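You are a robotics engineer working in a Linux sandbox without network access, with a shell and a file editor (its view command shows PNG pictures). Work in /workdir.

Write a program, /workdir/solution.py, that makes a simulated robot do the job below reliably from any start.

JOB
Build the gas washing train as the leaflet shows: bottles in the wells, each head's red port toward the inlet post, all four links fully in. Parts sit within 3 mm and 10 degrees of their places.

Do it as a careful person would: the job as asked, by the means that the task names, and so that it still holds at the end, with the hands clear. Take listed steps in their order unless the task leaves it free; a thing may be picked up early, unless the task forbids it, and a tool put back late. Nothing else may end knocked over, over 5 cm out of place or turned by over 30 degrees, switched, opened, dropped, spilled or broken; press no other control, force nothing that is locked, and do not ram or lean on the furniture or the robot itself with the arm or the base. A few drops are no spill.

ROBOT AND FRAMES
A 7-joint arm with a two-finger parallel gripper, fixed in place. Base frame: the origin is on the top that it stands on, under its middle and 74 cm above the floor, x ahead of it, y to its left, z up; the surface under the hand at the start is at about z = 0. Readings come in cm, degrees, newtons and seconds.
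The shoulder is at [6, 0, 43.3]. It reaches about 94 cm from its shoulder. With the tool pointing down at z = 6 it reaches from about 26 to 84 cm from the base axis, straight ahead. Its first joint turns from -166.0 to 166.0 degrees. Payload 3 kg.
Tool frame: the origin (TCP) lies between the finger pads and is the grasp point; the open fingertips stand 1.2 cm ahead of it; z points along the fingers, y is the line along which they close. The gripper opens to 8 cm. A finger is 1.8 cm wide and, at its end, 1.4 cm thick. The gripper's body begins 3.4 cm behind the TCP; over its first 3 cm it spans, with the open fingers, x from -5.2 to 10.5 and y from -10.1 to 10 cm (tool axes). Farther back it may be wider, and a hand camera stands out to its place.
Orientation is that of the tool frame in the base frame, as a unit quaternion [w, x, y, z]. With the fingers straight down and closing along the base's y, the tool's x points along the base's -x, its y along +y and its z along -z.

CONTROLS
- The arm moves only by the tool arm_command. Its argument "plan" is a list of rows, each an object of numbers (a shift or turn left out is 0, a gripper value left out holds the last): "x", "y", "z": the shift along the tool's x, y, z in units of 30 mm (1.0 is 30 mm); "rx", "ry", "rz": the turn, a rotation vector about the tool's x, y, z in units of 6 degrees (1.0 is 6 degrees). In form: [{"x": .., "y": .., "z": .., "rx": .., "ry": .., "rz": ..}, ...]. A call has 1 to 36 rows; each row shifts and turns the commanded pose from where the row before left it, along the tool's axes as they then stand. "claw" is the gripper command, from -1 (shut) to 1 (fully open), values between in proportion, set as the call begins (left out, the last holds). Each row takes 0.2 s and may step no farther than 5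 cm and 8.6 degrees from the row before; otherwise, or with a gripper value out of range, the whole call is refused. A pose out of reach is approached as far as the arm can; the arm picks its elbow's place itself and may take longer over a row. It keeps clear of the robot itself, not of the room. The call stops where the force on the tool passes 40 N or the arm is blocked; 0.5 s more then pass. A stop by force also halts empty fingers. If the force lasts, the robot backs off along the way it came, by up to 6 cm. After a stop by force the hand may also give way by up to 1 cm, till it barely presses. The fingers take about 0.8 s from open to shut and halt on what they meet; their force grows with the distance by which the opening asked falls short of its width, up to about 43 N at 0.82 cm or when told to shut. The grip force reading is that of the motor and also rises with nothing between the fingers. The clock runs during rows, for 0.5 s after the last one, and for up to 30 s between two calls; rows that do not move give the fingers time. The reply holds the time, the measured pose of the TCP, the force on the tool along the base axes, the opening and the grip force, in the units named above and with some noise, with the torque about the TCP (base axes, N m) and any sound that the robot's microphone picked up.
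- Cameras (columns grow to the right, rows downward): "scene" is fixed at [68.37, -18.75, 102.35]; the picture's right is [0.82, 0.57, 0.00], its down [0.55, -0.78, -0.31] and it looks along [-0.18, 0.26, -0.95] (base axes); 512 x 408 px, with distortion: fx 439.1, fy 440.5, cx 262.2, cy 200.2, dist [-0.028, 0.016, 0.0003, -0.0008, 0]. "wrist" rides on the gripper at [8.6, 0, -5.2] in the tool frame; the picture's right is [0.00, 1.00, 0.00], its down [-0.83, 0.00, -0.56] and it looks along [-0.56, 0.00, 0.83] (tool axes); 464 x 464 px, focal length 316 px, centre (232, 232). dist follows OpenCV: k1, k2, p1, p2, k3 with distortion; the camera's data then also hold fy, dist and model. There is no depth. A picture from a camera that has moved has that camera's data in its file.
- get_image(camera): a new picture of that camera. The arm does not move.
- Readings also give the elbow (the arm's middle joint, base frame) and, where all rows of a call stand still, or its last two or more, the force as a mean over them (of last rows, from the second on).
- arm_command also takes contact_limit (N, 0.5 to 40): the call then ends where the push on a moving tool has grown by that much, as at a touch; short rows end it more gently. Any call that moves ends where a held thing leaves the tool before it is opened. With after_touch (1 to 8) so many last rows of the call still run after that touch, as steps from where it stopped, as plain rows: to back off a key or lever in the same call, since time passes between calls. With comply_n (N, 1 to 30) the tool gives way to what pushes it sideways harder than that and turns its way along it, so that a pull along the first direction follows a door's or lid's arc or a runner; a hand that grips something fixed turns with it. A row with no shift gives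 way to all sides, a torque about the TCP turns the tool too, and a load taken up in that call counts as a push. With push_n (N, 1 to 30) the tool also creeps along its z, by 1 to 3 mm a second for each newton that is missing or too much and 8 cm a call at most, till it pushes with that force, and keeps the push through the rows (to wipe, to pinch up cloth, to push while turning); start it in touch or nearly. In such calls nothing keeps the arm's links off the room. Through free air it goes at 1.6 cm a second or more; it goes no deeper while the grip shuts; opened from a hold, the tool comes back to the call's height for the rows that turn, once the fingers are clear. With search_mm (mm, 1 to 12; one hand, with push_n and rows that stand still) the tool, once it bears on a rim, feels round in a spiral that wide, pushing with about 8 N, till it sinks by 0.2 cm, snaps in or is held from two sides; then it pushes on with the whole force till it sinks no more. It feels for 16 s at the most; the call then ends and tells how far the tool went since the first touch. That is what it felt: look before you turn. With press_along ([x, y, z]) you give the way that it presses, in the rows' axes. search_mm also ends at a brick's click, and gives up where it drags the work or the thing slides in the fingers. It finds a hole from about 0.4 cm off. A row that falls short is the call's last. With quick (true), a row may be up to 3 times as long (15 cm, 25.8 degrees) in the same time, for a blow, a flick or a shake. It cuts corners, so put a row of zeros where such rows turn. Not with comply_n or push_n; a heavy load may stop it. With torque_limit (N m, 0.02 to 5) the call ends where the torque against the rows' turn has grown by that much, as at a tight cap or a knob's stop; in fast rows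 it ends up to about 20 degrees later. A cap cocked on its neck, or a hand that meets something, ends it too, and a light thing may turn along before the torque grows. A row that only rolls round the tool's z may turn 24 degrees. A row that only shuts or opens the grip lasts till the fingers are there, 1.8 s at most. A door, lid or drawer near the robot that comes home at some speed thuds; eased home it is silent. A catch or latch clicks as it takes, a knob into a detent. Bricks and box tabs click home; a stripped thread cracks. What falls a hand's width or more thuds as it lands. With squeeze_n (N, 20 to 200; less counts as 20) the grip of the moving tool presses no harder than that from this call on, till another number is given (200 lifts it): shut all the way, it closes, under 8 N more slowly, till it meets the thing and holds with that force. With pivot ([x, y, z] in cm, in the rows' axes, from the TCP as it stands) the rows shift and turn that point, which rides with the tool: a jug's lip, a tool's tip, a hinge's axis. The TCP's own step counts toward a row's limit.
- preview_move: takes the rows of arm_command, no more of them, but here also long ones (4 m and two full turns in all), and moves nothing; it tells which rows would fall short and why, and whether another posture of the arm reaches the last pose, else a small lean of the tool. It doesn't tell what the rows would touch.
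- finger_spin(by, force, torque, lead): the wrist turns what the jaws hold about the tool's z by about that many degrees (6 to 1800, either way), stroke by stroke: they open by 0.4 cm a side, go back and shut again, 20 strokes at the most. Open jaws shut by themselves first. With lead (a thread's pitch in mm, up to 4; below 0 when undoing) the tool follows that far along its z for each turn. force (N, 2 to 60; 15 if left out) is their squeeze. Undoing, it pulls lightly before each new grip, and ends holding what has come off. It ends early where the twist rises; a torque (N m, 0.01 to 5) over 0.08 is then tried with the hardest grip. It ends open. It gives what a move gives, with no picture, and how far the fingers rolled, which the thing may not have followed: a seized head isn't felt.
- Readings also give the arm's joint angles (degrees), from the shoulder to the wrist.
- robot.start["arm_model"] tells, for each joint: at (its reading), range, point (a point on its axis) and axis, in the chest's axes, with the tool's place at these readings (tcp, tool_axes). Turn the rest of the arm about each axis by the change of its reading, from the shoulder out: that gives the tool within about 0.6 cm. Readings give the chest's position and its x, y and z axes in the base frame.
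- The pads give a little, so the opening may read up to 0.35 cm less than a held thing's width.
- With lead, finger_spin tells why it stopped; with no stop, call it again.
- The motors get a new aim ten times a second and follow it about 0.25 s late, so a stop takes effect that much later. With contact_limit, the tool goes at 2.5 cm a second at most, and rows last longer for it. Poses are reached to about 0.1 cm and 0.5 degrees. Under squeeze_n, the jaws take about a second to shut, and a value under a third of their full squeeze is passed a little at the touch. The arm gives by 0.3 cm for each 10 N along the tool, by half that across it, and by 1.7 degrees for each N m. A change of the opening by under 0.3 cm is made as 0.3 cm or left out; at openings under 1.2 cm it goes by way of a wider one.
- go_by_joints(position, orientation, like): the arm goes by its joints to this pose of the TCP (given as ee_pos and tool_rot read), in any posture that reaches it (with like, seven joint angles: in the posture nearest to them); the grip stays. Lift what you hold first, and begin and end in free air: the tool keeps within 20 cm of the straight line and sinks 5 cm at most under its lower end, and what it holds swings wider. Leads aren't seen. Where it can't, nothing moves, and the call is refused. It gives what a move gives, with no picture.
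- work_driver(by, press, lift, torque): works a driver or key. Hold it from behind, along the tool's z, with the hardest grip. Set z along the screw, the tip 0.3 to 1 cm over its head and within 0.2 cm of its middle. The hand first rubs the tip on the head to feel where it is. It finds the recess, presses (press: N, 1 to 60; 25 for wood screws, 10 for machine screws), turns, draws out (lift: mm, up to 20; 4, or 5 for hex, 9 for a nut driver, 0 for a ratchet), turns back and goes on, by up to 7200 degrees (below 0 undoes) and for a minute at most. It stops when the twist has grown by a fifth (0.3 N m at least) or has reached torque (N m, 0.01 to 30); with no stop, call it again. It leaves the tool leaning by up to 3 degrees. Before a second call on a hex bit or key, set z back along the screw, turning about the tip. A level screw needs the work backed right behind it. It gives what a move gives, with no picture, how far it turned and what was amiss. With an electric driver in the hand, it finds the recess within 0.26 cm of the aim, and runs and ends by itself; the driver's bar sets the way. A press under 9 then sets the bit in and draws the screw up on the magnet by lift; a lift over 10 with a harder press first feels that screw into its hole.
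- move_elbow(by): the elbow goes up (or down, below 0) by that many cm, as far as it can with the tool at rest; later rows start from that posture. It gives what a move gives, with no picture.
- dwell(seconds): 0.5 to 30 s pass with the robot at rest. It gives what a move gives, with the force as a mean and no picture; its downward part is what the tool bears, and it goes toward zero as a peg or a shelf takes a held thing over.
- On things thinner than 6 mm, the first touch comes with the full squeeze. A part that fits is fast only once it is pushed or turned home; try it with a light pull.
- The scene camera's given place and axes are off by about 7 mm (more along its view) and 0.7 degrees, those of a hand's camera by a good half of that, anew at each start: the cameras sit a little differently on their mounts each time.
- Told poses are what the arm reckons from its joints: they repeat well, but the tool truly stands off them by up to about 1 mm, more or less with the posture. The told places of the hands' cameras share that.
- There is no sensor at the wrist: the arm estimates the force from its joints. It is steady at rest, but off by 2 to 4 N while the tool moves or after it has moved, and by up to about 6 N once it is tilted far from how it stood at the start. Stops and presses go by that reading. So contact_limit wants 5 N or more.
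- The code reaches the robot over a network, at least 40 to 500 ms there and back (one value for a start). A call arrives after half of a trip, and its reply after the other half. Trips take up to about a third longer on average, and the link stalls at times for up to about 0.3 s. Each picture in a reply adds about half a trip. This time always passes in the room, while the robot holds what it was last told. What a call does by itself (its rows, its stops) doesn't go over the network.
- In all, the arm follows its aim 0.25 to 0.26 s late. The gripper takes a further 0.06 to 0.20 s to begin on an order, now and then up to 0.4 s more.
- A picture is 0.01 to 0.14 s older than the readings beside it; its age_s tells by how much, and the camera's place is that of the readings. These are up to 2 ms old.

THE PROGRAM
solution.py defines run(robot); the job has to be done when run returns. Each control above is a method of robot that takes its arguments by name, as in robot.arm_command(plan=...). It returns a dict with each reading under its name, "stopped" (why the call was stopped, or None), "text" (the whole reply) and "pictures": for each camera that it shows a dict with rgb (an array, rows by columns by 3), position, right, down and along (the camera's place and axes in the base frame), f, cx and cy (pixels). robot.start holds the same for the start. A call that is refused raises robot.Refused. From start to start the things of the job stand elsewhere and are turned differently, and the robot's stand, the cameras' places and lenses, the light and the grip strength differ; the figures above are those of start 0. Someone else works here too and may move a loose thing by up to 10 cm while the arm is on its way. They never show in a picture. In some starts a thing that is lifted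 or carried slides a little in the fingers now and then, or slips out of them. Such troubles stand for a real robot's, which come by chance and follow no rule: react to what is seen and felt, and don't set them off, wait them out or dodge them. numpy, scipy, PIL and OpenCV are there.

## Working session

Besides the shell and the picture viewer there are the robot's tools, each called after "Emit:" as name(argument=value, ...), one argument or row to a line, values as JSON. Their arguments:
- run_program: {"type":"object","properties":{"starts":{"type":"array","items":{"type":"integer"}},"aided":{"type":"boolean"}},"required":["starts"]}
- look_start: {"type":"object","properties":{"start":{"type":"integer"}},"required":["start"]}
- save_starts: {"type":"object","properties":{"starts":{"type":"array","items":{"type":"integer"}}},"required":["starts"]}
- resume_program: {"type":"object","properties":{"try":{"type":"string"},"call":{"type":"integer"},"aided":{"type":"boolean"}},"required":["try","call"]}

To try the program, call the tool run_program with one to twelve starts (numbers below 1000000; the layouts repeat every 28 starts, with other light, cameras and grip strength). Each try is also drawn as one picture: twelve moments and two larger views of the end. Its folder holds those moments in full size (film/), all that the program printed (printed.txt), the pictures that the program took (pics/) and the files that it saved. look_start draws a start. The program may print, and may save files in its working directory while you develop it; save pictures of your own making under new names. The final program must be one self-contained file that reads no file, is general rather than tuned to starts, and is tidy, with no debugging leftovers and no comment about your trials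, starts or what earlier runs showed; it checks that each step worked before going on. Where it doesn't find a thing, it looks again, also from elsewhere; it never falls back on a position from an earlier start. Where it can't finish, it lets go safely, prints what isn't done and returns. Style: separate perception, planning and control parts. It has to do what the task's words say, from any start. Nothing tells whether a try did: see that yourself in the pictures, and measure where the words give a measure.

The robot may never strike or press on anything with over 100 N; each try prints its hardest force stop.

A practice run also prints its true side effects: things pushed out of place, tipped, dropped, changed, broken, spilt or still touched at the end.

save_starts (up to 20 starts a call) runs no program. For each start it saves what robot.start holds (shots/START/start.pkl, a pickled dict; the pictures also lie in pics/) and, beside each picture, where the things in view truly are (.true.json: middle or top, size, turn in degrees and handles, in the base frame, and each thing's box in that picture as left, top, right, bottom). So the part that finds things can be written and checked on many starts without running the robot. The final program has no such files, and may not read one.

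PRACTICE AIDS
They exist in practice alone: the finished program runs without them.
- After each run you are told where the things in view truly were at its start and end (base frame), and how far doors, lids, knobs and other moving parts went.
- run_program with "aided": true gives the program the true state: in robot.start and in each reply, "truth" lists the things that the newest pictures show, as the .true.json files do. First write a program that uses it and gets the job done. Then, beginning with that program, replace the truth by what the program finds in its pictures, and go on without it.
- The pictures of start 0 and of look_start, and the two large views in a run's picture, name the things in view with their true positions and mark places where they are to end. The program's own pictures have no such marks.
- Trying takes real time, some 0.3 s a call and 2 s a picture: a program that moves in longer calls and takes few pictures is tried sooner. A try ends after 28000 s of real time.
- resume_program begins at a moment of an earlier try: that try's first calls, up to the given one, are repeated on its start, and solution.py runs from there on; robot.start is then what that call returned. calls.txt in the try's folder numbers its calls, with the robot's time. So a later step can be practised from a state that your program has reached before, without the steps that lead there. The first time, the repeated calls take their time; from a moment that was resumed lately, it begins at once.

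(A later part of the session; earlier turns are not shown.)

```bash
cd /workdir && cat src/a1_model.py src/a2_solids.py
```

```text
"""Builds the gas washing train: bottles into the wells, heads onto the bottles, links into the ports.

Lengths are in cm, angles in degrees, poses are 4 x 4 matrices in the base frame.
The file has four parts: the model of the kit, perception, planning and control.
"""
import copy
import functools
import itertools
from dataclasses import dataclass, replace

import cv2
import numpy as np
from scipy.ndimage import correlate1d, map_coordinates
from scipy.optimize import least_squares
from scipy.spatial.transform import Rotation

# ======================================================================================
# Model: frames and the dimensions of the kit
# ======================================================================================

UP = np.array([0.0, 0.0, 1.0])
STAGES = ("bottle", "head", "link")

# Kit frame: on the table under the second well, x along the wells away from the inlet post.
BOARD_TOP, BOARD_MIDDLE, BOARD_HALF = 1.0, (0.0, -3.0), (31.0, 14.5)
BLOCK_TOP, BLOCK_HALF = 5.2, (13.6, 3.3)
POST_X, WELL_X, WELL_FLOOR, WELL_RADIUS = -11.2, (-5.6, 0.0, 5.6, 11.2), 2.2, 1.73
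TRAIN_TOP, PORT_OFFSET, PORT_DEPTH = 12.8, 0.9, 1.2
STRIP_Y, STRIP_TOP, STRIP_HALF = -12.5, 2.15, (14.2, 1.1)
STRIP_HOLES, STRIP_HOLE_RADIUS = (-12.7, -8.9, -5.5, -1.7, 1.7, 5.5, 8.9, 12.7), 0.35
RACK_X, RACK_Y, RACK_TOP, RACK_HALF = 23.5, (-12.3, -6.1, 0.1, 6.3), 9.4, (2.3, 12.2)

# Bottle frame: in the middle of its foot, z toward the mouth.
BOTTLE_RADIUS, BOTTLE_HEIGHT, BAND_RADIUS, BAND_Z, BAND_WIDTH = 1.6, 8.6, 1.62, 7.65, 0.6
# Head frame: in the middle of its top face, z up, the red port toward -x.
HEAD_RADIUS, HEAD_HEIGHT, HEAD_LENGTH, RED_RADIUS, PORT_RADIUS = 1.7, 2.0, 9.0, 0.73, 0.45
PLUG_RADIUS, PLUG_END, TUBE_RADIUS = 1.3, 3.3, 0.25
# Link frame: midway between the tips of its legs, x along the bridge, z toward the blue grip.
LEG_X, LEG_RADIUS, LEG_LENGTH = 1.9, 0.3, 2.9
GRIP_Z, GRIP_HALF, GRIP_ROUNDING = 3.6, np.array([1.06, 0.64, 0.89]), 0.16

# The leaflet leans backward. Its frame: in the middle of its lower edge, y toward its back.
LEAFLET_WIDTH, LEAFLET_LENGTH, LEAFLET_SLOPE, LEAFLET_HEIGHT = 42.0, 29.7, 62.0, 26.5
LEAFLET_PRINTS = ((-15.9, 10.25), (-14.2, 9.65), (-12.5, 8.95), (-10.85, 8.35), (-8.15, 13.6), (-3.15, 11.9),
                  (-1.0, 11.0), (1.15, 10.2), (3.3, 9.4), (10.2, 6.85), (12.6, 6.85), (15.0, 6.85), (17.4, 6.85))


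def unit(v):
    v = np.asarray(v, float)
    return v / np.maximum(np.linalg.norm(v, axis=-1, keepdims=True), 1e-9)


def pose(position=(0, 0, 0), axes=None):
    result = np.eye(4)
    result[:3, 3] = position
    if axes is not None:
        result[:3, :3] = axes
    return result


def shift(x=0.0, y=0.0, z=0.0):
    return pose((x, y, z))


def turn(axis, degrees):
    i, j = {"x": (1, 2), "y": (2, 0), "z": (0, 1)}[axis]
    result = np.eye(4)
    result[i, i] = result[j, j] = np.cos(np.radians(degrees))
    result[j, i] = np.sin(np.radians(degrees))
    result[i, j] = -result[j, i]
    return result


def nudge(six):
    """The pose for a shift and a rotation vector."""
    return pose(six[:3], cv2.Rodrigues(np.radians(np.asarray(six[3:6], float)))[0])


def inverse(frame):
    return pose(-frame[:3, :3].T @ frame[:3, 3], frame[:3, :3].T)


def carry(frame, points):
    """Points of a frame, expressed in its parent."""
    return np.asarray(points, float) @ frame[:3, :3].T + frame[:3, 3]


def moved(frames, vectors):
    result = np.array(frames)
    result[..., :3, 3] += vectors
    return result


def frame_along(position, z):
    """A frame with the given z axis and a level y axis."""
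    z = unit(z)
    y = np.cross(UP, z)
    y = unit(y) if np.linalg.norm(y) > 1e-4 else np.array([0.0, 1.0, 0.0])
    return pose(position, np.c_[np.cross(y, z), y, z])


def angle_between(a, b):
    return np.degrees(np.arccos(np.clip(unit(a) @ unit(b), -1, 1)))


def pose_gap(a, b):
    """Distance and angle between two poses."""
    cosine = (np.trace(a[:3, :3].T @ b[:3, :3]) - 1) / 2
    return np.linalg.norm(a[:3, 3] - b[:3, 3]), np.degrees(np.arccos(np.clip(cosine, -1, 1)))


def heading(vector):
    return np.degrees(np.arctan2(vector[1], vector[0]))


def circle(radius, count=32, centre=(0, 0, 0)):
    angles = np.linspace(0, 2 * np.pi, count, endpoint=False)
    return np.c_[radius * np.cos(angles), radius * np.sin(angles), np.zeros(count)] + centre


@dataclass(eq=False)
class Part:
    kind: str
    pose: np.ndarray
    level: bool = False  # it is known to stand or lie on something level
    seated: bool = False
    moves: int = 0

    @property
    def mark(self):
        """The middle of its coloured feature."""
        return carry(self.pose, [0, 0, {"bottle": BAND_Z, "head": 0.0, "link": GRIP_Z}[self.kind]])

    @property
    def tilt(self):
        return angle_between(self.pose[:3, 2], UP)

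    @property
    def upright(self):
        return self.tilt < 20


class Trouble(Exception):
    """A step did not work out; the scene has to be looked at again."""


@dataclass
class Solid:
    """A box, or a cylinder round its frame's z axis. Upright parts can stand in a holed one."""
    frame: np.ndarray
    half: np.ndarray
    round: bool = False
    holed: bool = False
    floor: bool = False

    def distance(self, points):
        local = np.abs((points - self.frame[:3, 3]) @ self.frame[:3, :3])
        if self.round:
            excess = np.stack([np.hypot(local[..., 0], local[..., 1]), local[..., 2]], -1) - self.half[1:]
        else:
            excess = local - self.half
        return np.linalg.norm(np.maximum(excess, 0), axis=-1) + np.minimum(excess.max(-1), 0)

    def hides(self, eye, points):
        """Which points it hides from the eye."""
        half = self.half * ([0.9, 0.9, 1] if self.round else 1) - 0.08
        start = (eye - self.frame[:3, 3]) @ self.frame[:3, :3]
        way = (points - eye) @ self.frame[:3, :3] + 1e-9
        first, second = (-half - start) / way, (half - start) / way
        enter, leave = np.minimum(first, second).max(-1), np.maximum(first, second).min(-1)
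        return (enter < leave) & (enter > 0) & (enter < 1 - 0.3 / np.linalg.norm(way, axis=-1))

    def surface(self, spacing):
        """Points on its surface."""
        steps = [np.linspace(-h, h, int(np.ceil(2 * h / spacing)) + 1) for h in self.half]
        if self.round:
            count = max(6, int(2 * np.pi * self.half[0] / spacing))
            rings = [circle(self.half[0], count, (0, 0, z)) for z in steps[2]]
            return carry(self.frame, np.concatenate(rings + [[[0, 0, -self.half[2]], [0, 0, self.half[2]]]]))
        grid = np.stack(np.meshgrid(*steps), -1).reshape(-1, 3)
        return carry(self.frame, grid[(np.abs(grid) > self.half - 1e-6).any(1)])


def box(frame, x, y, z, **marks):
    """The box that spans the ranges x, y and z of a frame."""
    spans = np.array([x, y, z], float)
    return Solid(frame @ pose(spans.mean(1)), np.abs(spans[:, 1] - spans[:, 0]) / 2, **marks)


def cylinder(frame, x, y, z, radius, **marks):
    return Solid(frame @ shift(x, y, np.mean(z)), np.array([radius, radius, abs(z[1] - z[0]) / 2]), True, **marks)


def span(middle, half):
    return middle - half, middle + half


def part_solids(kind, frame):
    if kind == "bottle":
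        return [cylinder(frame, 0, 0, (0, BOTTLE_HEIGHT), BOTTLE_RADIUS, holed=True)]
    if kind == "head":
        return [cylinder(frame, 0, 0, (-HEAD_HEIGHT, 0), HEAD_RADIUS, holed=True),
                cylinder(frame, 0, 0, (-PLUG_END, -HEAD_HEIGHT), PLUG_RADIUS),
                cylinder(frame, -PORT_OFFSET, 0, (-HEAD_LENGTH, -PLUG_END), TUBE_RADIUS)]
    legs = [cylinder(frame, x, 0, (0, GRIP_Z), LEG_RADIUS) for x in (-LEG_X, LEG_X)]
    bridge = box(frame, span(0, LEG_X), span(0, LEG_RADIUS), span(GRIP_Z, LEG_RADIUS))
    return legs + [bridge, Solid(frame @ shift(z=GRIP_Z), GRIP_HALF)]


def stand_solids():
    base = np.eye(4)
    return [box(base, (-22, 14.5), (-13.5, 23), (6.3, 10.3)), cylinder(base, 3, 0, (0, 7), 10.0),
            cylinder(base, 5, 0, (10, 24), 8.5), cylinder(base, 6, 0, (24, 50), 8.0),
            cylinder(base, -17, 18, (10, 140), 4.5)]


def kit_solids(kit):
    rack_y = np.mean(RACK_Y)
    sides = [box(kit, span(RACK_X, RACK_HALF[0]), span(rack_y + s * (RACK_HALF[1] - 0.3), 0.3), (1, RACK_TOP))
             for s in (-1, 1)]
    return sides + [
        box(kit, (-200, 200), (-200, 200), (-50, 0), floor=True),
        box(kit, span(BOARD_MIDDLE[0], BOARD_HALF[0]), span(BOARD_MIDDLE[1], BOARD_HALF[1]), (-1, BOARD_TOP),
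            floor=True),
        box(kit, span(0, BLOCK_HALF[0]), span(0, BLOCK_HALF[1]), (0, BLOCK_TOP), holed=True),
        box(kit, span(0, STRIP_HALF[0]), span(STRIP_Y, STRIP_HALF[1]), (0, STRIP_TOP), holed=True),
        box(kit, span(RACK_X, RACK_HALF[0]), span(rack_y, RACK_HALF[1]), (RACK_TOP - 0.7, RACK_TOP), holed=True),
        cylinder(kit, POST_X, 0, (BLOCK_TOP, TRAIN_TOP), HEAD_RADIUS, holed=True),
        box(kit, (POST_X - 3.5, POST_X), span(0, 0.6), (6.3, 8.5))]


def under_rack(kit):
    """The room under the rack, which the hand can't get to from above."""
    return box(kit, span(RACK_X, 0.3), span(np.mean(RACK_Y), RACK_HALF[1]), (0, RACK_TOP))


def room_solids(kit):
    """The walls behind and beside the kit and the shelf over the back of the table, each with a wide margin."""
    return [box(kit, (-200, 200), (46, 200), (-50, 200)), box(kit, (62, 200), (-200, 200), (-50, 200)),
            box(kit, (-200, 200), (18, 200), (64, 200))]


def leaflet_solids(leaflet):
    """The sheet, with the room behind it where its prop stands."""
    sheet = leaflet @ turn("x", LEAFLET_SLOPE)
    return [box(sheet, span(0, LEAFLET_WIDTH / 2 + 0.3), (-8, LEAFLET_LENGTH + 0.5), (-17, 0.1))]


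class Scene:
    """What is known of the table: the kit's frame, the leaflet's frame and the loose parts."""

    def __init__(self):
        self.kit, self.leaflet, self.parts = None, None, []
        self.suspects = []  # points where something unknown was glimpsed

    def of_kind(self, kind, seated=None):
        return [p for p in self.parts if p.kind == kind and seated in (None, p.seated)]

    def fixtures(self):
        if self.kit is None:
            return stand_solids() + [box(np.eye(4), (-200, 200), (-200, 200), (-1, LEAFLET_HEIGHT))]
        solids = stand_solids() + room_solids(self.kit) + kit_solids(self.kit)
        if self.leaflet is None:
            return solids + [box(self.kit, (-35, 40), (16, 60), (0, LEAFLET_HEIGHT))]
        return solids + leaflet_solids(self.leaflet)

    def solids(self, without=()):
        loose = [s for p in self.parts if p not in without for s in part_solids(p.kind, p.pose)]
        return self.fixtures() + loose

    def loose_solids(self, without=()):
        solids = [s for p in self.parts if p not in without and not p.seated for s in part_solids(p.kind, p.pose)]
        return solids + [cylinder(np.eye(4), x, y, (0, BOARD_TOP + BOTTLE_HEIGHT), 4.0) for x, y, _ in self.suspects]

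    def screens(self, without=()):
        """The solids that can hide a part from the camera."""
        return self.solids(without=[*without, *self.of_kind("bottle"), *self.of_kind("link")])

    def seat(self, kind, index):
        """The pose of a part in the finished train."""
        if kind == "bottle":
            return self.kit @ shift(WELL_X[index], 0, WELL_FLOOR)
        if kind == "head":
            return self.kit @ shift(WELL_X[index], 0, TRAIN_TOP)
        return self.kit @ shift(WELL_X[index] - PORT_OFFSET - LEG_X, 0, TRAIN_TOP - PORT_DEPTH)

    def seat_of(self, part):
        """The index of the seat that a part is in, or None."""
        for index in range(4):
            seat = self.seat(part.kind, index)
            if np.linalg.norm(part.mark - Part(part.kind, seat).mark) < 0.6 and part.tilt < 10:
                yaw = angle_between(part.pose[:3, 0], seat[:3, 0])
                if {"bottle": 0, "head": yaw, "link": min(yaw, 180 - yaw)}[part.kind] < 9:
                    return index
        return None

    def open_seats(self, kind):
        return sorted(set(range(4)) - {self.seat_of(part) for part in self.of_kind(kind, seated=True)})

    def seated_at(self, kind, index):
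        return next(part for part in self.of_kind(kind, seated=True) if self.seat_of(part) == index)

    def head_sites(self):
        """Where a head can stand: in the rack, or on a bottle in a well."""
        rack = [self.kit @ shift(RACK_X, y, RACK_TOP + HEAD_HEIGHT) for y in RACK_Y]
        return rack + [self.seat("head", index) for index in range(4)]

    def missing(self):
        return [kind for kind in STAGES if len(self.of_kind(kind)) < 4]

    def is_near(self, point):
        """Whether a point is on or round the board, where a part may be."""
        return (np.abs(carry(inverse(self.kit), point)[:2] - BOARD_MIDDLE) < np.add(BOARD_HALF, 20)).all()

    def finished_train(self):
        return [s for kind in STAGES for index in range(4) for s in part_solids(kind, self.seat(kind, index))]
```

```bash
cd /workdir && cat src/c1_kin.py src/c2_world.py src/c3_path.py
```

```text
# ======================================================================================
# Planning: kinematics, collisions, paths, viewpoints and grasps
# ======================================================================================

ARM_LENGTH, WRIST_OFFSET, WRIST_TO_TCP = 71.9, 8.8, 21.0
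# Balls round the forearm, which curves to one side: how far behind the wrist, how far aside, and the radius.
FOREARM = ((0, 0, 5.9), (0, 4, 5.3), (0, 8.2, 6.2), (8, 8.5, 6.0), (15, 5, 6.2), (21, 1, 6.3), (28, 0, 6.8), (35, 0, 7.5))
FINGERS_DOWN = turn("y", 180)
CAMERA_IN_TOOL = pose((8.6, 0, -5.2), np.c_[[0, 1, 0], unit([-0.826, 0, -0.5636]), unit([-0.5636, 0, 0.826])])


class Kinematics:
    """Forward and inverse kinematics for batches of poses, from the robot's own arm model."""

    def __init__(self, start):
        model = start["arm_model"]
        chest = pose(start["chest position"], np.array(start["chest axes"]).T)
        self.zero = np.array(model["at"], float)
        self.low, self.high = np.array(model["range"], float).T
        self.low[3] = max(self.low[3], 26.0)  # the elbow is not to pass its stretched position
        self.points = carry(chest, model["point"])
        self.axes = unit(np.array(model["axis"]) @ chest[:3, :3].T)
        self.tool = chest @ pose(model["tcp"], Rotation.from_matrix(np.array(model["tool_axes"]).T).as_matrix())
        self.shoulder = self.points[0]
        self.cross = np.array([np.cross(np.eye(3), axis) for axis in self.axes])

    def forward(self, joints):
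        """Tool poses, and a point and the direction of each joint's axis."""
        angles = np.radians(np.atleast_2d(joints) - self.zero)
        count = len(angles)
        spin, place = np.tile(np.eye(3), (count, 1, 1)), np.zeros((count, 3))
        points, axes = np.empty((count, 7, 3)), np.empty((count, 7, 3))
        for i, k in enumerate(self.cross):
            points[:, i], axes[:, i] = spin @ self.points[i] + place, spin @ self.axes[i]
            angle = angles[:, i, None, None]
            spin = spin @ (np.eye(3) + np.sin(angle) * k + (1 - np.cos(angle)) * (k @ k))
            place = points[:, i] - spin @ self.points[i]
        tools = np.tile(np.eye(4), (count, 1, 1))
        tools[:, :3, :3] = spin @ self.tool[:3, :3]
        tools[:, :3, 3] = spin @ self.tool[:3, 3] + place
        return tools, points, axes

    def follow(self, targets, joints, rounds=25, settle=0):
        """Joint angles for the targets, starting at joints, and which targets were reached.

        During the first `settle` rounds the posture also drifts to where it is least strained.
        """
        joints = np.array(joints, float)
        for step in range(rounds + 1):
            tools, points, axes = self.forward(joints)
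            spin = Rotation.from_matrix(targets[:, :3, :3] @ tools[:, :3, :3].transpose(0, 2, 1)).as_rotvec()
            error = np.c_[targets[:, :3, 3] - tools[:, :3, 3], 30 * spin]
            size = np.linalg.norm(error, axis=1)
            if step == rounds or (step >= settle and size.max() < 0.02):
                break
            lever = np.cross(axes, tools[:, None, :3, 3] - points)
            jacobian = np.concatenate([lever, 30 * axes], 2).transpose(0, 2, 1)
            drift = -0.1 * np.clip(self.strain_slope(joints), -1.5, 1.5) * (step < settle)
            error -= (jacobian @ drift[..., None])[..., 0]
            damping = (0.3 + 0.8 * size)[:, None, None] * np.eye(6)
            push = np.linalg.solve(jacobian @ jacobian.transpose(0, 2, 1) + damping, error[..., None])
            change = (jacobian.transpose(0, 2, 1) @ push)[..., 0] + drift
            change *= np.minimum(1, 0.4 / (np.abs(change).max(1, keepdims=True) + 1e-9))
            joints = np.clip(joints + np.degrees(change), self.low + 3, self.high - 3)
        return joints, size < 0.1

    def strain_terms(self, joints):
        near_limit = np.maximum(0, 1 - np.minimum(joints - self.low, self.high - joints) / 25) ** 2
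        far = (joints / 100) ** 2
        return near_limit + far * [0, 0, 1.0, 0, 0.3, 0, 0] + far ** 2 * [0.3, 0, 3.0, 0, 0, 0, 0]

    def strain_slope(self, joints):
        return (self.strain_terms(joints + 0.5) - self.strain_terms(joints - 0.5)) * 57.3

    def strain(self, joints):
        return self.strain_terms(joints).sum(-1)

    def wrists(self, tools):
        """For each tool pose, the place of the wrist that is nearest to the shoulder."""
        along = tools[:, :3, 2]
        back = self.shoulder - tools[:, :3, 3]
        sideways = unit(back - (back * along).sum(1, keepdims=True) * along)
        return tools[:, :3, 3] - WRIST_TO_TCP * along + WRIST_OFFSET * sideways

    def spare_reach(self, tools):
        """How much farther the wrist could get from the shoulder than each tool pose needs."""
        return ARM_LENGTH - np.linalg.norm(self.wrists(tools) - self.shoulder, axis=1)

    def seeds(self, targets, swivel, twist, lap):
        """First guesses for the targets, with the elbow swivelled and the forearm twisted so far."""
        bearing = np.degrees(np.arctan2(*(targets[:, :2, 3] - self.shoulder[:2]).T[::-1]))
        joints = np.tile([0.0, 25.0, swivel, 120.0, twist, 30.0, 0.0], (len(targets), 1))
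        joints[:, 0] = bearing - 0.7 * swivel
        tools = self.forward(joints)[0]
        across = np.einsum("nij,ni->nj", tools[:, :3, :2], targets[:, :3, 0])
        sense = np.sign(self.axes[6] @ self.tool[:3, 2])
        middle = (self.low[6] + self.high[6]) / 2 + lap
        roll = (sense * np.degrees(np.arctan2(across[:, 1], across[:, 0])) - middle + 180) % 360 - 180 + middle
        joints[:, 6] = roll
        return np.clip(joints, self.low + 5, self.high - 5)

    def postures(self, targets, thorough=True):
        """For each target a list of postures that reach it, the least strained first."""
        targets = np.asarray(targets)
        result = [[] for _ in targets]
        usual = [(0, 0), (0, 75), (0, -75)]
        unusual = [(side * swivel, twist) for side in (-1, 1) for swivel in (35, 75) for twist in (-130, -60, 60, 130)]
        for bends in (usual, unusual) if thorough else (usual,):
            wanted = [i for i, found in enumerate(result) if not found]
            if not wanted:
                break
            seeds = [self.seeds(targets[wanted], *bend, lap) for bend in bends for lap in (-45, 45)]
            joints, reached = self.follow(np.tile(targets[wanted], (len(seeds), 1, 1)), np.concatenate(seeds), 50, 26)
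            joints, reached = joints.reshape(len(seeds), -1, 7), reached.reshape(len(seeds), -1)
            for column, i in enumerate(wanted):
                for q in sorted(joints[reached[:, column], column], key=self.strain):
                    if all(np.abs(q - other).max() > 25 for other in result[i]):
                        result[i].append(q)
        return result

    def arm_balls(self, joints):
        """Centres and radii of balls that cover the elbow, the forearm and the wrist."""
        _, points, axes = self.forward(joints)
        elbow = [points[:, 3] + side * 5.5 * axes[:, 3] for side in (-1, 1)]
        forearm = [points[:, 5] - back * axes[:, 4] + aside * axes[:, 5] for back, aside, _ in FOREARM]
        return np.stack(elbow + forearm, 1), np.r_[7.8, 7.8, np.array(FOREARM)[:, 2]]




def finger_balls(side, opening):
    """Clusters (centres, radius) of balls in the tool frame that cover a finger with a small margin."""
    here, inner = np.eye(4), side * opening / 2
    pad = box(here, span(0, 0.9), (inner, inner + side * 1.4), (-0.6, 1.2))
    knuckle = box(here, span(0, 1.0), (inner + side * 0.9, inner + side * 2.0), (-1.5, -0.9))
    root = box(here, span(0, 1.05), (inner + side * 0.9, inner + side * 2.6), (-3.4, -2.0))
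    return [(pad.surface(0.6), 0.05), (np.r_[knuckle.surface(1.1), root.surface(1.1)], 0.15)]


def body_balls():
    """The same for the gripper's body, its camera and the wrist's flange."""
    here, clusters = np.eye(4), []
    for y in (-6.35, 0, 6.35):
        clusters += [(box(here, span(0, 1.3), span(y, 3.15), (-5.5, -4.1)).surface(1.3), 0.95),
                     (box(here, span(0, 1.5), span(y, 2.75), (-9.5, -7.3)).surface(1.9), 1.5)]
    camera = shift(9.35, 0, -6.45) @ turn("y", -34)
    return clusters + [(box(camera, span(0, 1.3), span(0, 1.3), span(0, 1.15)).surface(1.3), 0.25),
                       (np.linspace((3.5, 0, -8.8), (7.5, 0, -7.2), 4), 0.9),
                       (box(here, (-5.25, -3.0), span(0, 1.5), (-8.0, -4.3)).surface(1.3), 0.25),
                       (box(here, span(0, 1.8), span(0, 8.0), (-12.6, -12.5)).surface(2.0), 2.2),
                       (np.linspace((0, 0, -14), (0, 0, -26), 5), 5.2)]


BODY_BALLS, FINGER_BALLS = body_balls(), {side: finger_balls(side, 0) for side in (-1, 1)}


def hand_balls(opening):
    return finger_balls(-1, opening) + finger_balls(1, opening) + BODY_BALLS


def load_balls(kind, in_hand):
    """A cluster of balls in the tool frame that covers a part held at the pose in_hand."""
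    return [(np.concatenate([solid.surface(0.9) for solid in part_solids(kind, in_hand)]), 0.1)]


def tool_clearance(solids, tools, clusters, enough=3.0, hopeless=-0.3):
    """For each tool pose the least distance of the balls from the solids, exact between `hopeless` and `enough`."""
    tools = np.asarray(tools).reshape(-1, 4, 4)
    spins, places = tools[:, :3, :3].transpose(0, 2, 1), tools[:, None, :3, 3]
    middles = np.array([centres.mean(0) for centres, _ in clusters])
    reaches = np.array([np.linalg.norm(centres - centres.mean(0), axis=1).max() + r for centres, r in clusters])
    middles, result = middles @ spins + places, np.zeros(len(tools)) + enough
    for solid in solids:
        bounds = solid.distance(middles) - reaches
        for index in np.flatnonzero((bounds < result[:, None]).any(0)):
            near = np.flatnonzero((bounds[:, index] < result) & (result > hopeless))
            centres, radius = clusters[index]
            result[near] = np.minimum(result[near], solid.distance(centres @ spins[near] + places[near]).min(1) - radius)
    return result


def hand_clearance(solids, tools, openings, enough, hopeless):
    """The same for the empty hand, with an opening for each pose."""
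    for side, balls in FINGER_BALLS.items():
        slid = moved(tools, side * openings[:, None] / 2 * tools[:, :3, 1])
        enough = tool_clearance(solids, slid, balls, enough, hopeless)
    return tool_clearance(solids, tools, BODY_BALLS, enough, hopeless)

BEND = 2.0  # the height from which the hand's way up from a part is vertical


def outward(tools):
    """The level direction away from the robot."""
    return unit(tools[..., :3, 3] * [1, 1, 0])


def lifted(tools, height):
    return moved(tools, height * UP)


def withdrawn(tools, height, slant):
    """Poses that much higher, on a way that slants outward up to its bend while the hand leans back to stay in reach."""
    if not np.any(slant):
        return lifted(tools, height)
    aside = outward(tools) * (np.asarray(slant) * min(height, BEND))[..., None]
    result = moved(tools, height * UP + aside)
    result[..., :3, :3] = Rotation.from_rotvec(3 * np.cross(aside, UP), degrees=True).as_matrix() @ result[..., :3, :3]
    return result


def over_loose_parts(solids):
    """The solids, and a layer as high as a standing bottle: one may have been put anywhere."""
    return solids + [box(np.eye(4), (-200, 200), (-200, 200), (-10, BOARD_TOP + BOTTLE_HEIGHT - 0.6))]


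class Router:
    """Finds clear postures and paths for the hand, with whatever it holds."""

    def __init__(self, kinematics):
        self.kinematics = kinematics
        self.shunned = []  # postures that the arm could not get to

    def is_shunned(self, joints):
        return any(np.abs(joints - other).max() < 20 for other in self.shunned)

    def arm_clearance(self, solids, joints):
        centres, radii = self.kinematics.arm_balls(joints)
        return np.min([(solid.distance(centres) - radii).min(1) for solid in solids], axis=0)

    def is_clear(self, solids, stops, balls):
        """Whether swings through the postures keep a margin; it may be narrower near an end that is in a tight spot."""
        joints = np.concatenate([np.linspace(a, b, int(np.abs(b - a).max() / 1.5) + 3) for a, b in zip(stops, stops[1:])])
        travel = np.r_[0, np.abs(np.diff(joints, axis=0)).max(1).cumsum()]

        def keeps(room, margin, slack, gain):
            ramp = np.minimum(room[0] + gain * travel, room[-1] + gain * (travel[-1] - travel)) - slack
            return bool((room >= np.minimum(margin, ramp)).all())

        return (keeps(self.arm_clearance(solids, joints), 0.6, 0.8, 0.03)
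                and keeps(tool_clearance(solids, self.kinematics.forward(joints)[0], balls), 1.6, 0.15, 0.06))

    def raised(self, joints, height, share=0.0):
        """A posture with the tool turned as before, at least that high, and by a share nearer to easy reach."""
        tool = self.kinematics.forward(joints)[0][0]
        for pull in share * (np.linalg.norm(tool[:2, 3]) - 52) + np.array([0, 4, -6, 10, -14]):
            target = moved(tool, UP * max(height - tool[2, 3], 3) - pull * outward(tool))
            result, reached = self.kinematics.follow(target[None], joints[None], 40)
            if reached[0]:
                return result[0]
        return joints

    def detours(self, first, last):
        yield [last]
        for height, share in ((20, 0), (28, 0), (28, 0.7), (38, 0), (38, 1), (48, 0.5)):
            start, end = self.raised(first, height, share), self.raised(last, height, share)
            yield from ([start, last], [end, last], [start, end, last])
        start, end, random = self.raised(first, 34, 0.8), self.raised(last, 34, 0.8), np.random.default_rng(0)
        for spread in np.linspace(0, 1, 16):
            hub = (start + end) / 2 * [1, 0, 0, 0, spread, 0, 1] + [0, -5, 0, 132, 0, 53, 0]
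            hub += spread * random.uniform(-1, 1, 7) * [40, 12, 20, 12, 40, 40, 60]
            yield [start, np.clip(hub, self.kinematics.low + 8, self.kinematics.high - 8), end, last]

    def routes(self, solids, first, last, balls):
        """Lists of postures to swing through on a clear way from first to last, the simplest first."""
        solids = over_loose_parts(solids)
        for stops in self.detours(first, last):
            if self.is_clear(solids, [first] + stops, balls):
                yield stops

    def has_route(self, solids, first, last, balls):
        return not self.is_shunned(last) and any(self.routes(solids, first, last, balls))

    def viewpoints(self, solids, joints, balls, sights, facings):
        """Postures for those of the sights (eye, target, cost) that are clear and in reach, the best first."""
        tools = np.array([camera_tool(eye, target, facing) for eye, target, _ in sights for facing in facings])
        costs = np.repeat([cost for _, _, cost in sights], len(facings)) + (1 + tools[:, 2, 2])
        clear = np.flatnonzero(tool_clearance(over_loose_parts(solids), tools, balls) > 1.7)
        clear = clear[np.argsort(costs[clear])]
        for first in range(0, len(clear), 36):
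            batch = clear[first:first + 36]
            options = [(costs[index] + self.kinematics.strain(q) + np.abs(q - joints).max() / 150, q)
                       for index, postures in zip(batch, self.kinematics.postures(tools[batch], thorough=False))
                       for q in postures]
            options.sort(key=lambda option: option[0])
            yield from (q for _, q in options if self.arm_clearance(solids, q)[0] > 0.6 and not self.is_shunned(q))


def camera_tool(eye, target, facing):
    """The tool pose that puts the hand's camera at eye, aimed at target, the fingers toward `facing`."""
    along = unit(np.subtract(target, eye))
    right = unit(np.cross(turn("z", facing)[:3, 0] + 0.3 * UP, along))
    return pose(eye, np.c_[right, np.cross(along, right), along]) @ inverse(CAMERA_IN_TOOL)
```

```bash
cd /workdir && cat src/c4_grasp.py
```

```text
STRAIGHT = {"bottle": 4.5, "head": 8.0, "link": 3.5}  # how far a part is lifted or lowered in a straight line
MIDDLE = {"bottle": BOTTLE_HEIGHT / 2, "head": -HEAD_LENGTH / 3, "link": 2.3}  # along a part's z axis
FLOOR = box(np.eye(4), (-50, 50), (-50, 50), (-50, 0), floor=True)
BLOCKED = 50.0  # costs from here on stand for what can't be done


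@dataclass(eq=False)
class Grasp:
    """A way to hold a part: the tool's pose in the part's frame, and the gap between the pads, shut and open."""
    hold: np.ndarray
    width: float
    opening: float
    exact: bool = True  # the part stays as it is while the fingers shut


@dataclass
class Visit:
    """The hand's way to a part at `frame`: from the posture `joints` down in straight lines."""
    grasp: Grasp
    frame: np.ndarray
    cost: float
    slant: float = 0.0  # of the way's last stretch
    joints: np.ndarray = None

    @property
    def tool(self):
        return self.frame @ self.grasp.hold


def pad_reach(lean):
    """How far the pads reach beyond the TCP, along a direction that far off the tool's z axis."""
    return 1.2 * abs(np.cos(np.radians(lean))) + 0.9 * abs(np.sin(np.radians(lean)))


def bottle_holds(upright):
    if upright:
        return 2 * BOTTLE_RADIUS, [(shift(z=z) @ turn("y", lean), cost + abs(lean) / 15)
                                   for z, cost in ((7.2, 0), (7.9, 0.4)) for lean in (0, -15, 15, -30, 30)]
    return 2 * BOTTLE_RADIUS, [(shift(z=z) @ turn("y", lean) @ shift(z=0.3) @ turn("z", flip), cost)
                               for z, cost in ((6.6, 0.4), (7.4, 0.6)) for lean in (38, 42, 46, 50, 58, 64)
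                               for flip in (0, 180)]


def head_holds(upright):
    return 2 * HEAD_RADIUS, [(shift(z=pad_reach(lean) + 0.3 - HEAD_HEIGHT) @ turn("z", yaw) @ turn("y", lean),
                              abs(lean) / 12) for yaw in range(0, 360, 20) for lean in (0, -12, 12, -24, 24)]


def link_holds(upright):
    """By the flat faces of its grip; a lying one across both legs, leaning, so that it can be stood up."""
    if upright:
        return 2 * GRIP_HALF[1], [(shift(z=GRIP_Z) @ turn("y", lean) @ shift(z=rise), abs(lean) / 15 + rise)
                                  for lean in (0, -15, 15, -30, 30) for rise in (0, 1.1)]
    return 2 * (LEG_X + LEG_RADIUS), [
        (shift(0, depth - pad_reach(90 - lean), 3.0) @ turn("x", lean) @ turn("z", flip), cost + (lean > 45))
        for lean in (38, 40, 50, 54, 58, 61) for depth, cost in ((0.5, 0), (0.35, 0.8)) for flip in (-90, 90)]


PROPER_HOLDS = {"bottle": bottle_holds, "head": head_holds, "link": link_holds}


def alike(kind, frame):
    """The poses in which a part looks the same as in this one."""
    step = {"bottle": 15, "link": 180, "head": 360}[kind]
    return [frame @ turn("z", yaw) for yaw in range(0, 360, step)]


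def rest_poses(kind, upright):
    """How a part can stand or lie on something level, round the origin."""
    if upright:
        return [np.eye(4)]
    if kind == "link":
        return [shift(z=GRIP_HALF[1]) @ turn("x", side) @ shift(z=-MIDDLE[kind]) for side in (90, -90)]
    return [shift(z=BOTTLE_RADIUS if kind == "bottle" else HEAD_RADIUS) @ turn("y", -90) @ shift(z=-MIDDLE[kind])]


def centre_of(kind, frame):
    return carry(frame, MIDDLE[kind] * UP)


def rolled_level(kind, frame, hold):
    """A round part's poses in which the fingers close along the frame's y axis; a link can't roll."""
    return [frame] if kind == "link" else [frame @ turn("z", side - heading(hold[:3, 1])) for side in (90, -90)]


def tilted_rest(kind, pick):
    """The pose round the origin in which a part, tilted as it is taken, or else a finger, meets the floor."""
    frame = turn("z", -heading(pick.frame[:3, 2])) @ pose(axes=pick.frame[:3, :3]) @ shift(z=-MIDDLE[kind])
    balls = loaded_hand(kind, pick.grasp) + hand_balls(pick.grasp.width)
    return lifted(frame, 0.05 - tool_clearance([FLOOR], frame @ pick.grasp.hold, balls, 10, -10)[0])


def loaded_hand(kind, grasp):
    return hand_balls(grasp.opening) + load_balls(kind, inverse(grasp.hold))


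@functools.lru_cache(maxsize=None)
def proper_grasps(kind, upright):
    """The grasps, with their costs, that let a part be seated, or stood up if it lies."""
    width, holds = PROPER_HOLDS[kind](upright)
    visits = [Visit(Grasp(hold @ FINGERS_DOWN, width, width + 1.1), np.eye(4), cost) for hold, cost in holds]
    standing = [visit.grasp for visit in (visits if upright else rated(visits, [FLOOR]))]
    return [(visit.grasp, visit.cost) for visit in visits if visit.grasp in standing]


def proper_picks(part):
    if not (part.upright or part.kind == "bottle" or part.kind == "link" and part.level):
        return []
    grasps = proper_grasps(part.kind, part.upright)
    return [Visit(grasp, frame, cost) for frame in alike(part.kind, part.pose) for grasp, cost in grasps]


def crowding(solids, tools, widths, openings, slants, hopeless=-0.01):
    """What it costs to bring the open hand down to each tool pose and to shut it there."""
    floors, others = [s for s in solids if s.floor], [s for s in solids if not s.floor]
    lack = np.maximum(tools[:, 2, 2] + 0.35, 0) + np.maximum(np.abs(tools[:, 2, 1]) - 0.55, 0)
    for gaps in (openings, widths):
        lack += 0.04 - hand_clearance(floors, tools, gaps, np.where(lack > -hopeless, hopeless, 0.04), hopeless)
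    room = np.where(lack > -hopeless, hopeless, 1.2)
    for rise in (0, 0.7, 1.4, BEND, 3, 4.5, 6.5, 9):
        live = room > hopeless
        if live.any():
            poses = withdrawn(tools[live], rise, slants[live])
            room[live] = hand_clearance(others, poses, openings[live], room[live], hopeless)
    lean = 1.5 * (1 + tools[:, 2, 2]) + 4 * np.abs(tools[:, 2, 1])
    return 2 * (1.2 - np.maximum(room, 0)) ** 2 + lean + penalty(lack + np.maximum(0.12 - room, 0))


def penalty(lack):
    return np.where(lack > 1e-6, BLOCKED * (1 + lack), 0.0)


def rated(visits, solids):
    """Those of the visits that have room, with the crowding added to their costs; the cheapest first."""
    if not visits:
        return []
    columns = zip(*((v.tool, v.grasp.width, v.grasp.opening, v.slant) for v in visits))
    costs = crowding(solids, *map(np.array, columns)) + [visit.cost for visit in visits]
    return [replace(visits[i], cost=costs[i]) for i in np.argsort(costs, kind="stable") if costs[i] < BLOCKED]


@dataclass
class Handle:
    """A stretch of a part that the pads can pinch: across `axis`, or from any side if it is round."""
    middle: tuple
    half: tuple
    axis: int
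    round: bool
    width: float
    askew: float  # by how many degrees the fingers may be off; the part then turns as they shut
    cost: float = 0.0


HANDLES = {
    "bottle": [Handle((0, 0, BOTTLE_HEIGHT / 2), (0, 0, 4.0), 2, True, 2 * BOTTLE_RADIUS, 25)],
    "head": [Handle((0, 0, -HEAD_HEIGHT / 2), (0, 0, 0.7), 2, True, 2 * HEAD_RADIUS, 12),
             Handle((-PORT_OFFSET, 0, -6.5), (0, 0, 2.2), 2, True, 2 * TUBE_RADIUS, 35, 1.0)],
    "link": [Handle((0, 0, 1.9), (0, 0, 0.9), 0, False, 2 * (LEG_X + LEG_RADIUS), 12),
             Handle((0, 0, GRIP_Z), (0.5, 0, 0.5), 1, False, 2 * GRIP_HALF[1], 35),
             Handle((0, 0, GRIP_Z), (0.5, 0.3, 0), 2, False, 2 * GRIP_HALF[2], 25),
             Handle((-LEG_X, 0, 1.4), (0, 0, 1.0), 2, True, 2 * LEG_RADIUS, 55, 1.0),
             Handle((LEG_X, 0, 1.4), (0, 0, 1.0), 2, True, 2 * LEG_RADIUS, 55, 1.0)]}


class PinchSearch:
    """Seeks any way to pinch a part by a handle, for one that has to be put elsewhere first.

    A pinch is a row of numbers from -1 to 1: the hand's three angles, the spot on the handle, the spot
    on the pads, how far the fingers drag the part as they shut, their opening and the slant of the way.
    """

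    def __init__(self, kinematics, part, handle, solids):
        self.kinematics, self.part, self.handle, self.solids = kinematics, part, handle, solids
        self.rows, self.costs = np.empty((0, 11)), np.empty(0)

    def shape(self, rows):
        """For each row the tool's pose, the part's pose when pinched, the opening, the slant, a cost and a lack."""
        part, handle = self.part, self.handle
        angles = rows[:, :3] * [200, 25, 65] + [0, 0, 180]
        tools = np.tile(np.eye(4), (len(rows), 1, 1))
        tools[:, :3, :3] = Rotation.from_euler("ZXY", angles, degrees=True).as_matrix()
        spots = carry(part.pose, handle.middle + rows[:, 3:6] * handle.half)
        drags, closing, axis = 2.5 * rows[:, 8] ** 3, tools[:, :3, 1], part.pose[:3, handle.axis]
        on_pad = np.c_[0.7 * rows[:, 6], drags, 0.5 + 0.55 * rows[:, 7]]
        tools[:, :3, 3] = spots - np.einsum("nij,nj->ni", tools[:, :3, :3], on_pad)
        along = np.outer(closing @ axis, axis)
        across = unit(closing - along if handle.round else along)
        askew = np.arccos(np.clip((across * closing).sum(1), -1, 1))
        swing = Rotation.from_rotvec(unit(np.cross(across, closing)) * askew[:, None]).as_matrix()
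        frames = np.tile(part.pose, (len(rows), 1, 1))
        frames[:, :3, :3] = swing @ part.pose[:3, :3]
        frames[:, :3, 3] = spots - drags[:, None] * closing + np.einsum("nij,nj->ni", swing, part.pose[:3, 3] - spots)
        openings = np.minimum(handle.width + 2 * np.abs(drags) + 2.5 + 1.5 * rows[:, 9], 7.9)
        slants = 1.5 * np.maximum(rows[:, 10], 0)
        overlap = np.minimum(0.9 - np.abs(on_pad[:, 0]), 1.2 - on_pad[:, 2])
        excess = np.degrees(askew) / handle.askew
        shallow = 2 * np.maximum(0.8 - overlap, 0) + 6 * np.maximum(0.45 - overlap, 0)
        costs = 0.7 + handle.cost + 1.5 * excess ** 2 + np.abs(drags) + slants + shallow
        return tools, frames, openings, slants, costs, 2 * np.maximum(excess - 1, 0)

    def rate(self, rows):
        tools, frames, openings, slants, costs, lack = self.shape(rows)
        spare = np.minimum(*(self.kinematics.spare_reach(withdrawn(tools, rise, slants)) for rise in (0, BEND)))
        wrists = self.kinematics.wrists(tools)
        wrist_room = np.min([solid.distance(wrists) for solid in self.solids], axis=0) - FOREARM[0][2]
        lack += np.maximum(0.3 - spare, 0) + np.maximum(0.55 - wrist_room, 0)
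        live = lack < 2
        tools, openings, slants, widths = tools[live], openings[live], slants[live], np.full(live.sum(), self.handle.width)
        own, body = np.full(len(tools), 0.6), part_solids(self.part.kind, self.part.pose)
        for rise in (0, 0.5, 1, 1.5, BEND, 3, 4.5, 6):
            own = hand_clearance(body, withdrawn(tools, rise, slants), openings, own, -1)
        holds = np.linalg.inv(frames[live]) @ tools
        shut = hand_clearance(part_solids(self.part.kind, np.eye(4)), holds, widths + 0.4, 0.05, -1)
        lack[live] += np.maximum(0.25 - own, 0) + 0.05 - shut
        tight = np.full(len(rows), 10 * BLOCKED)
        tight[live] = crowding(self.solids, tools, widths, openings, slants, -3) + 4 * (0.6 - own)
        lack += np.maximum(tight / BLOCKED - 1, 0)
        costs[live] += self.laying_costs(holds, widths, openings)
        return costs + 0.7 * np.clip(2 - spare, 0, 2) + np.minimum(tight, 5) + penalty(lack)

    def laying_costs(self, holds, widths, openings):
        """How awkward it is to put the part to rest with each hold."""
        kind, costs = self.part.kind, []
        for rest in rest_poses(kind, self.part.upright):
            for poses in zip(*(rolled_level(kind, rest, hold) for hold in holds)):
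                cost = crowding([FLOOR], np.array(poses) @ holds, widths, openings, np.zeros(len(holds)), -2)
                costs.append(np.where(cost < BLOCKED, np.minimum(cost / 2, 1.5), 1 + cost / BLOCKED))
        return np.min(costs, axis=0) if costs else 0.0

    def breed(self, random):
        """Improves on the pinches found so far, by varying the best ones less and less."""
        for spread in (None, 0.4, 0.28, 0.2, 0.14, 0.1, 0.06):
            if spread is None:
                rows = random.uniform(-1, 1, (1500, 11))
            else:
                kin = self.varied(12, 0.15)
                rows = self.rows[kin + kin[:4] + kin[:2]].repeat(16, axis=0)
                steps = random.normal(0, spread, rows.shape) * np.r_[0.2, 1, 0.5, np.ones(8)]
                rows = np.clip(rows + steps * (random.random(rows.shape) < 0.6), -1, 1)
            self.rows, self.costs = np.r_[self.rows, rows], np.r_[self.costs, self.rate(rows)]

    def varied(self, count, apart):
        """The indices of the cheapest rows whose hand angles differ."""
        chosen, angles, costs = [], self.rows[:, :3] * [2, 0.25, 0.65], self.costs.copy()
        for _ in range(count):
            chosen.append(costs.argmin())
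            costs[np.linalg.norm(angles - angles[chosen[-1]], axis=1) < apart] = np.inf
        return chosen

    def picks(self):
        chosen = self.varied(16, 0.08)
        return [Visit(Grasp(inverse(frame) @ tool, self.handle.width, opening, exact=False), frame, cost, slant)
                for tool, frame, opening, slant, _, _, cost in zip(*self.shape(self.rows[chosen]), self.costs[chosen])
                if cost < BLOCKED]


def pinches(kinematics, part, solids, random):
    """Rated pinches for a part. The search goes on for longer where it is tight."""
    searches, best = [PinchSearch(kinematics, part, handle, solids) for handle in HANDLES[part.kind]], np.inf
    for _ in range(6):
        for search in searches:
            if search.costs.min(initial=np.inf) <= best + 1.3 * BLOCKED:
                search.breed(random)
        best = min(search.costs.min() for search in searches)
        if not 4.5 < best < 3 * BLOCKED:
            break
    return sorted((visit for search in searches for visit in search.picks()), key=lambda visit: visit.cost)
```

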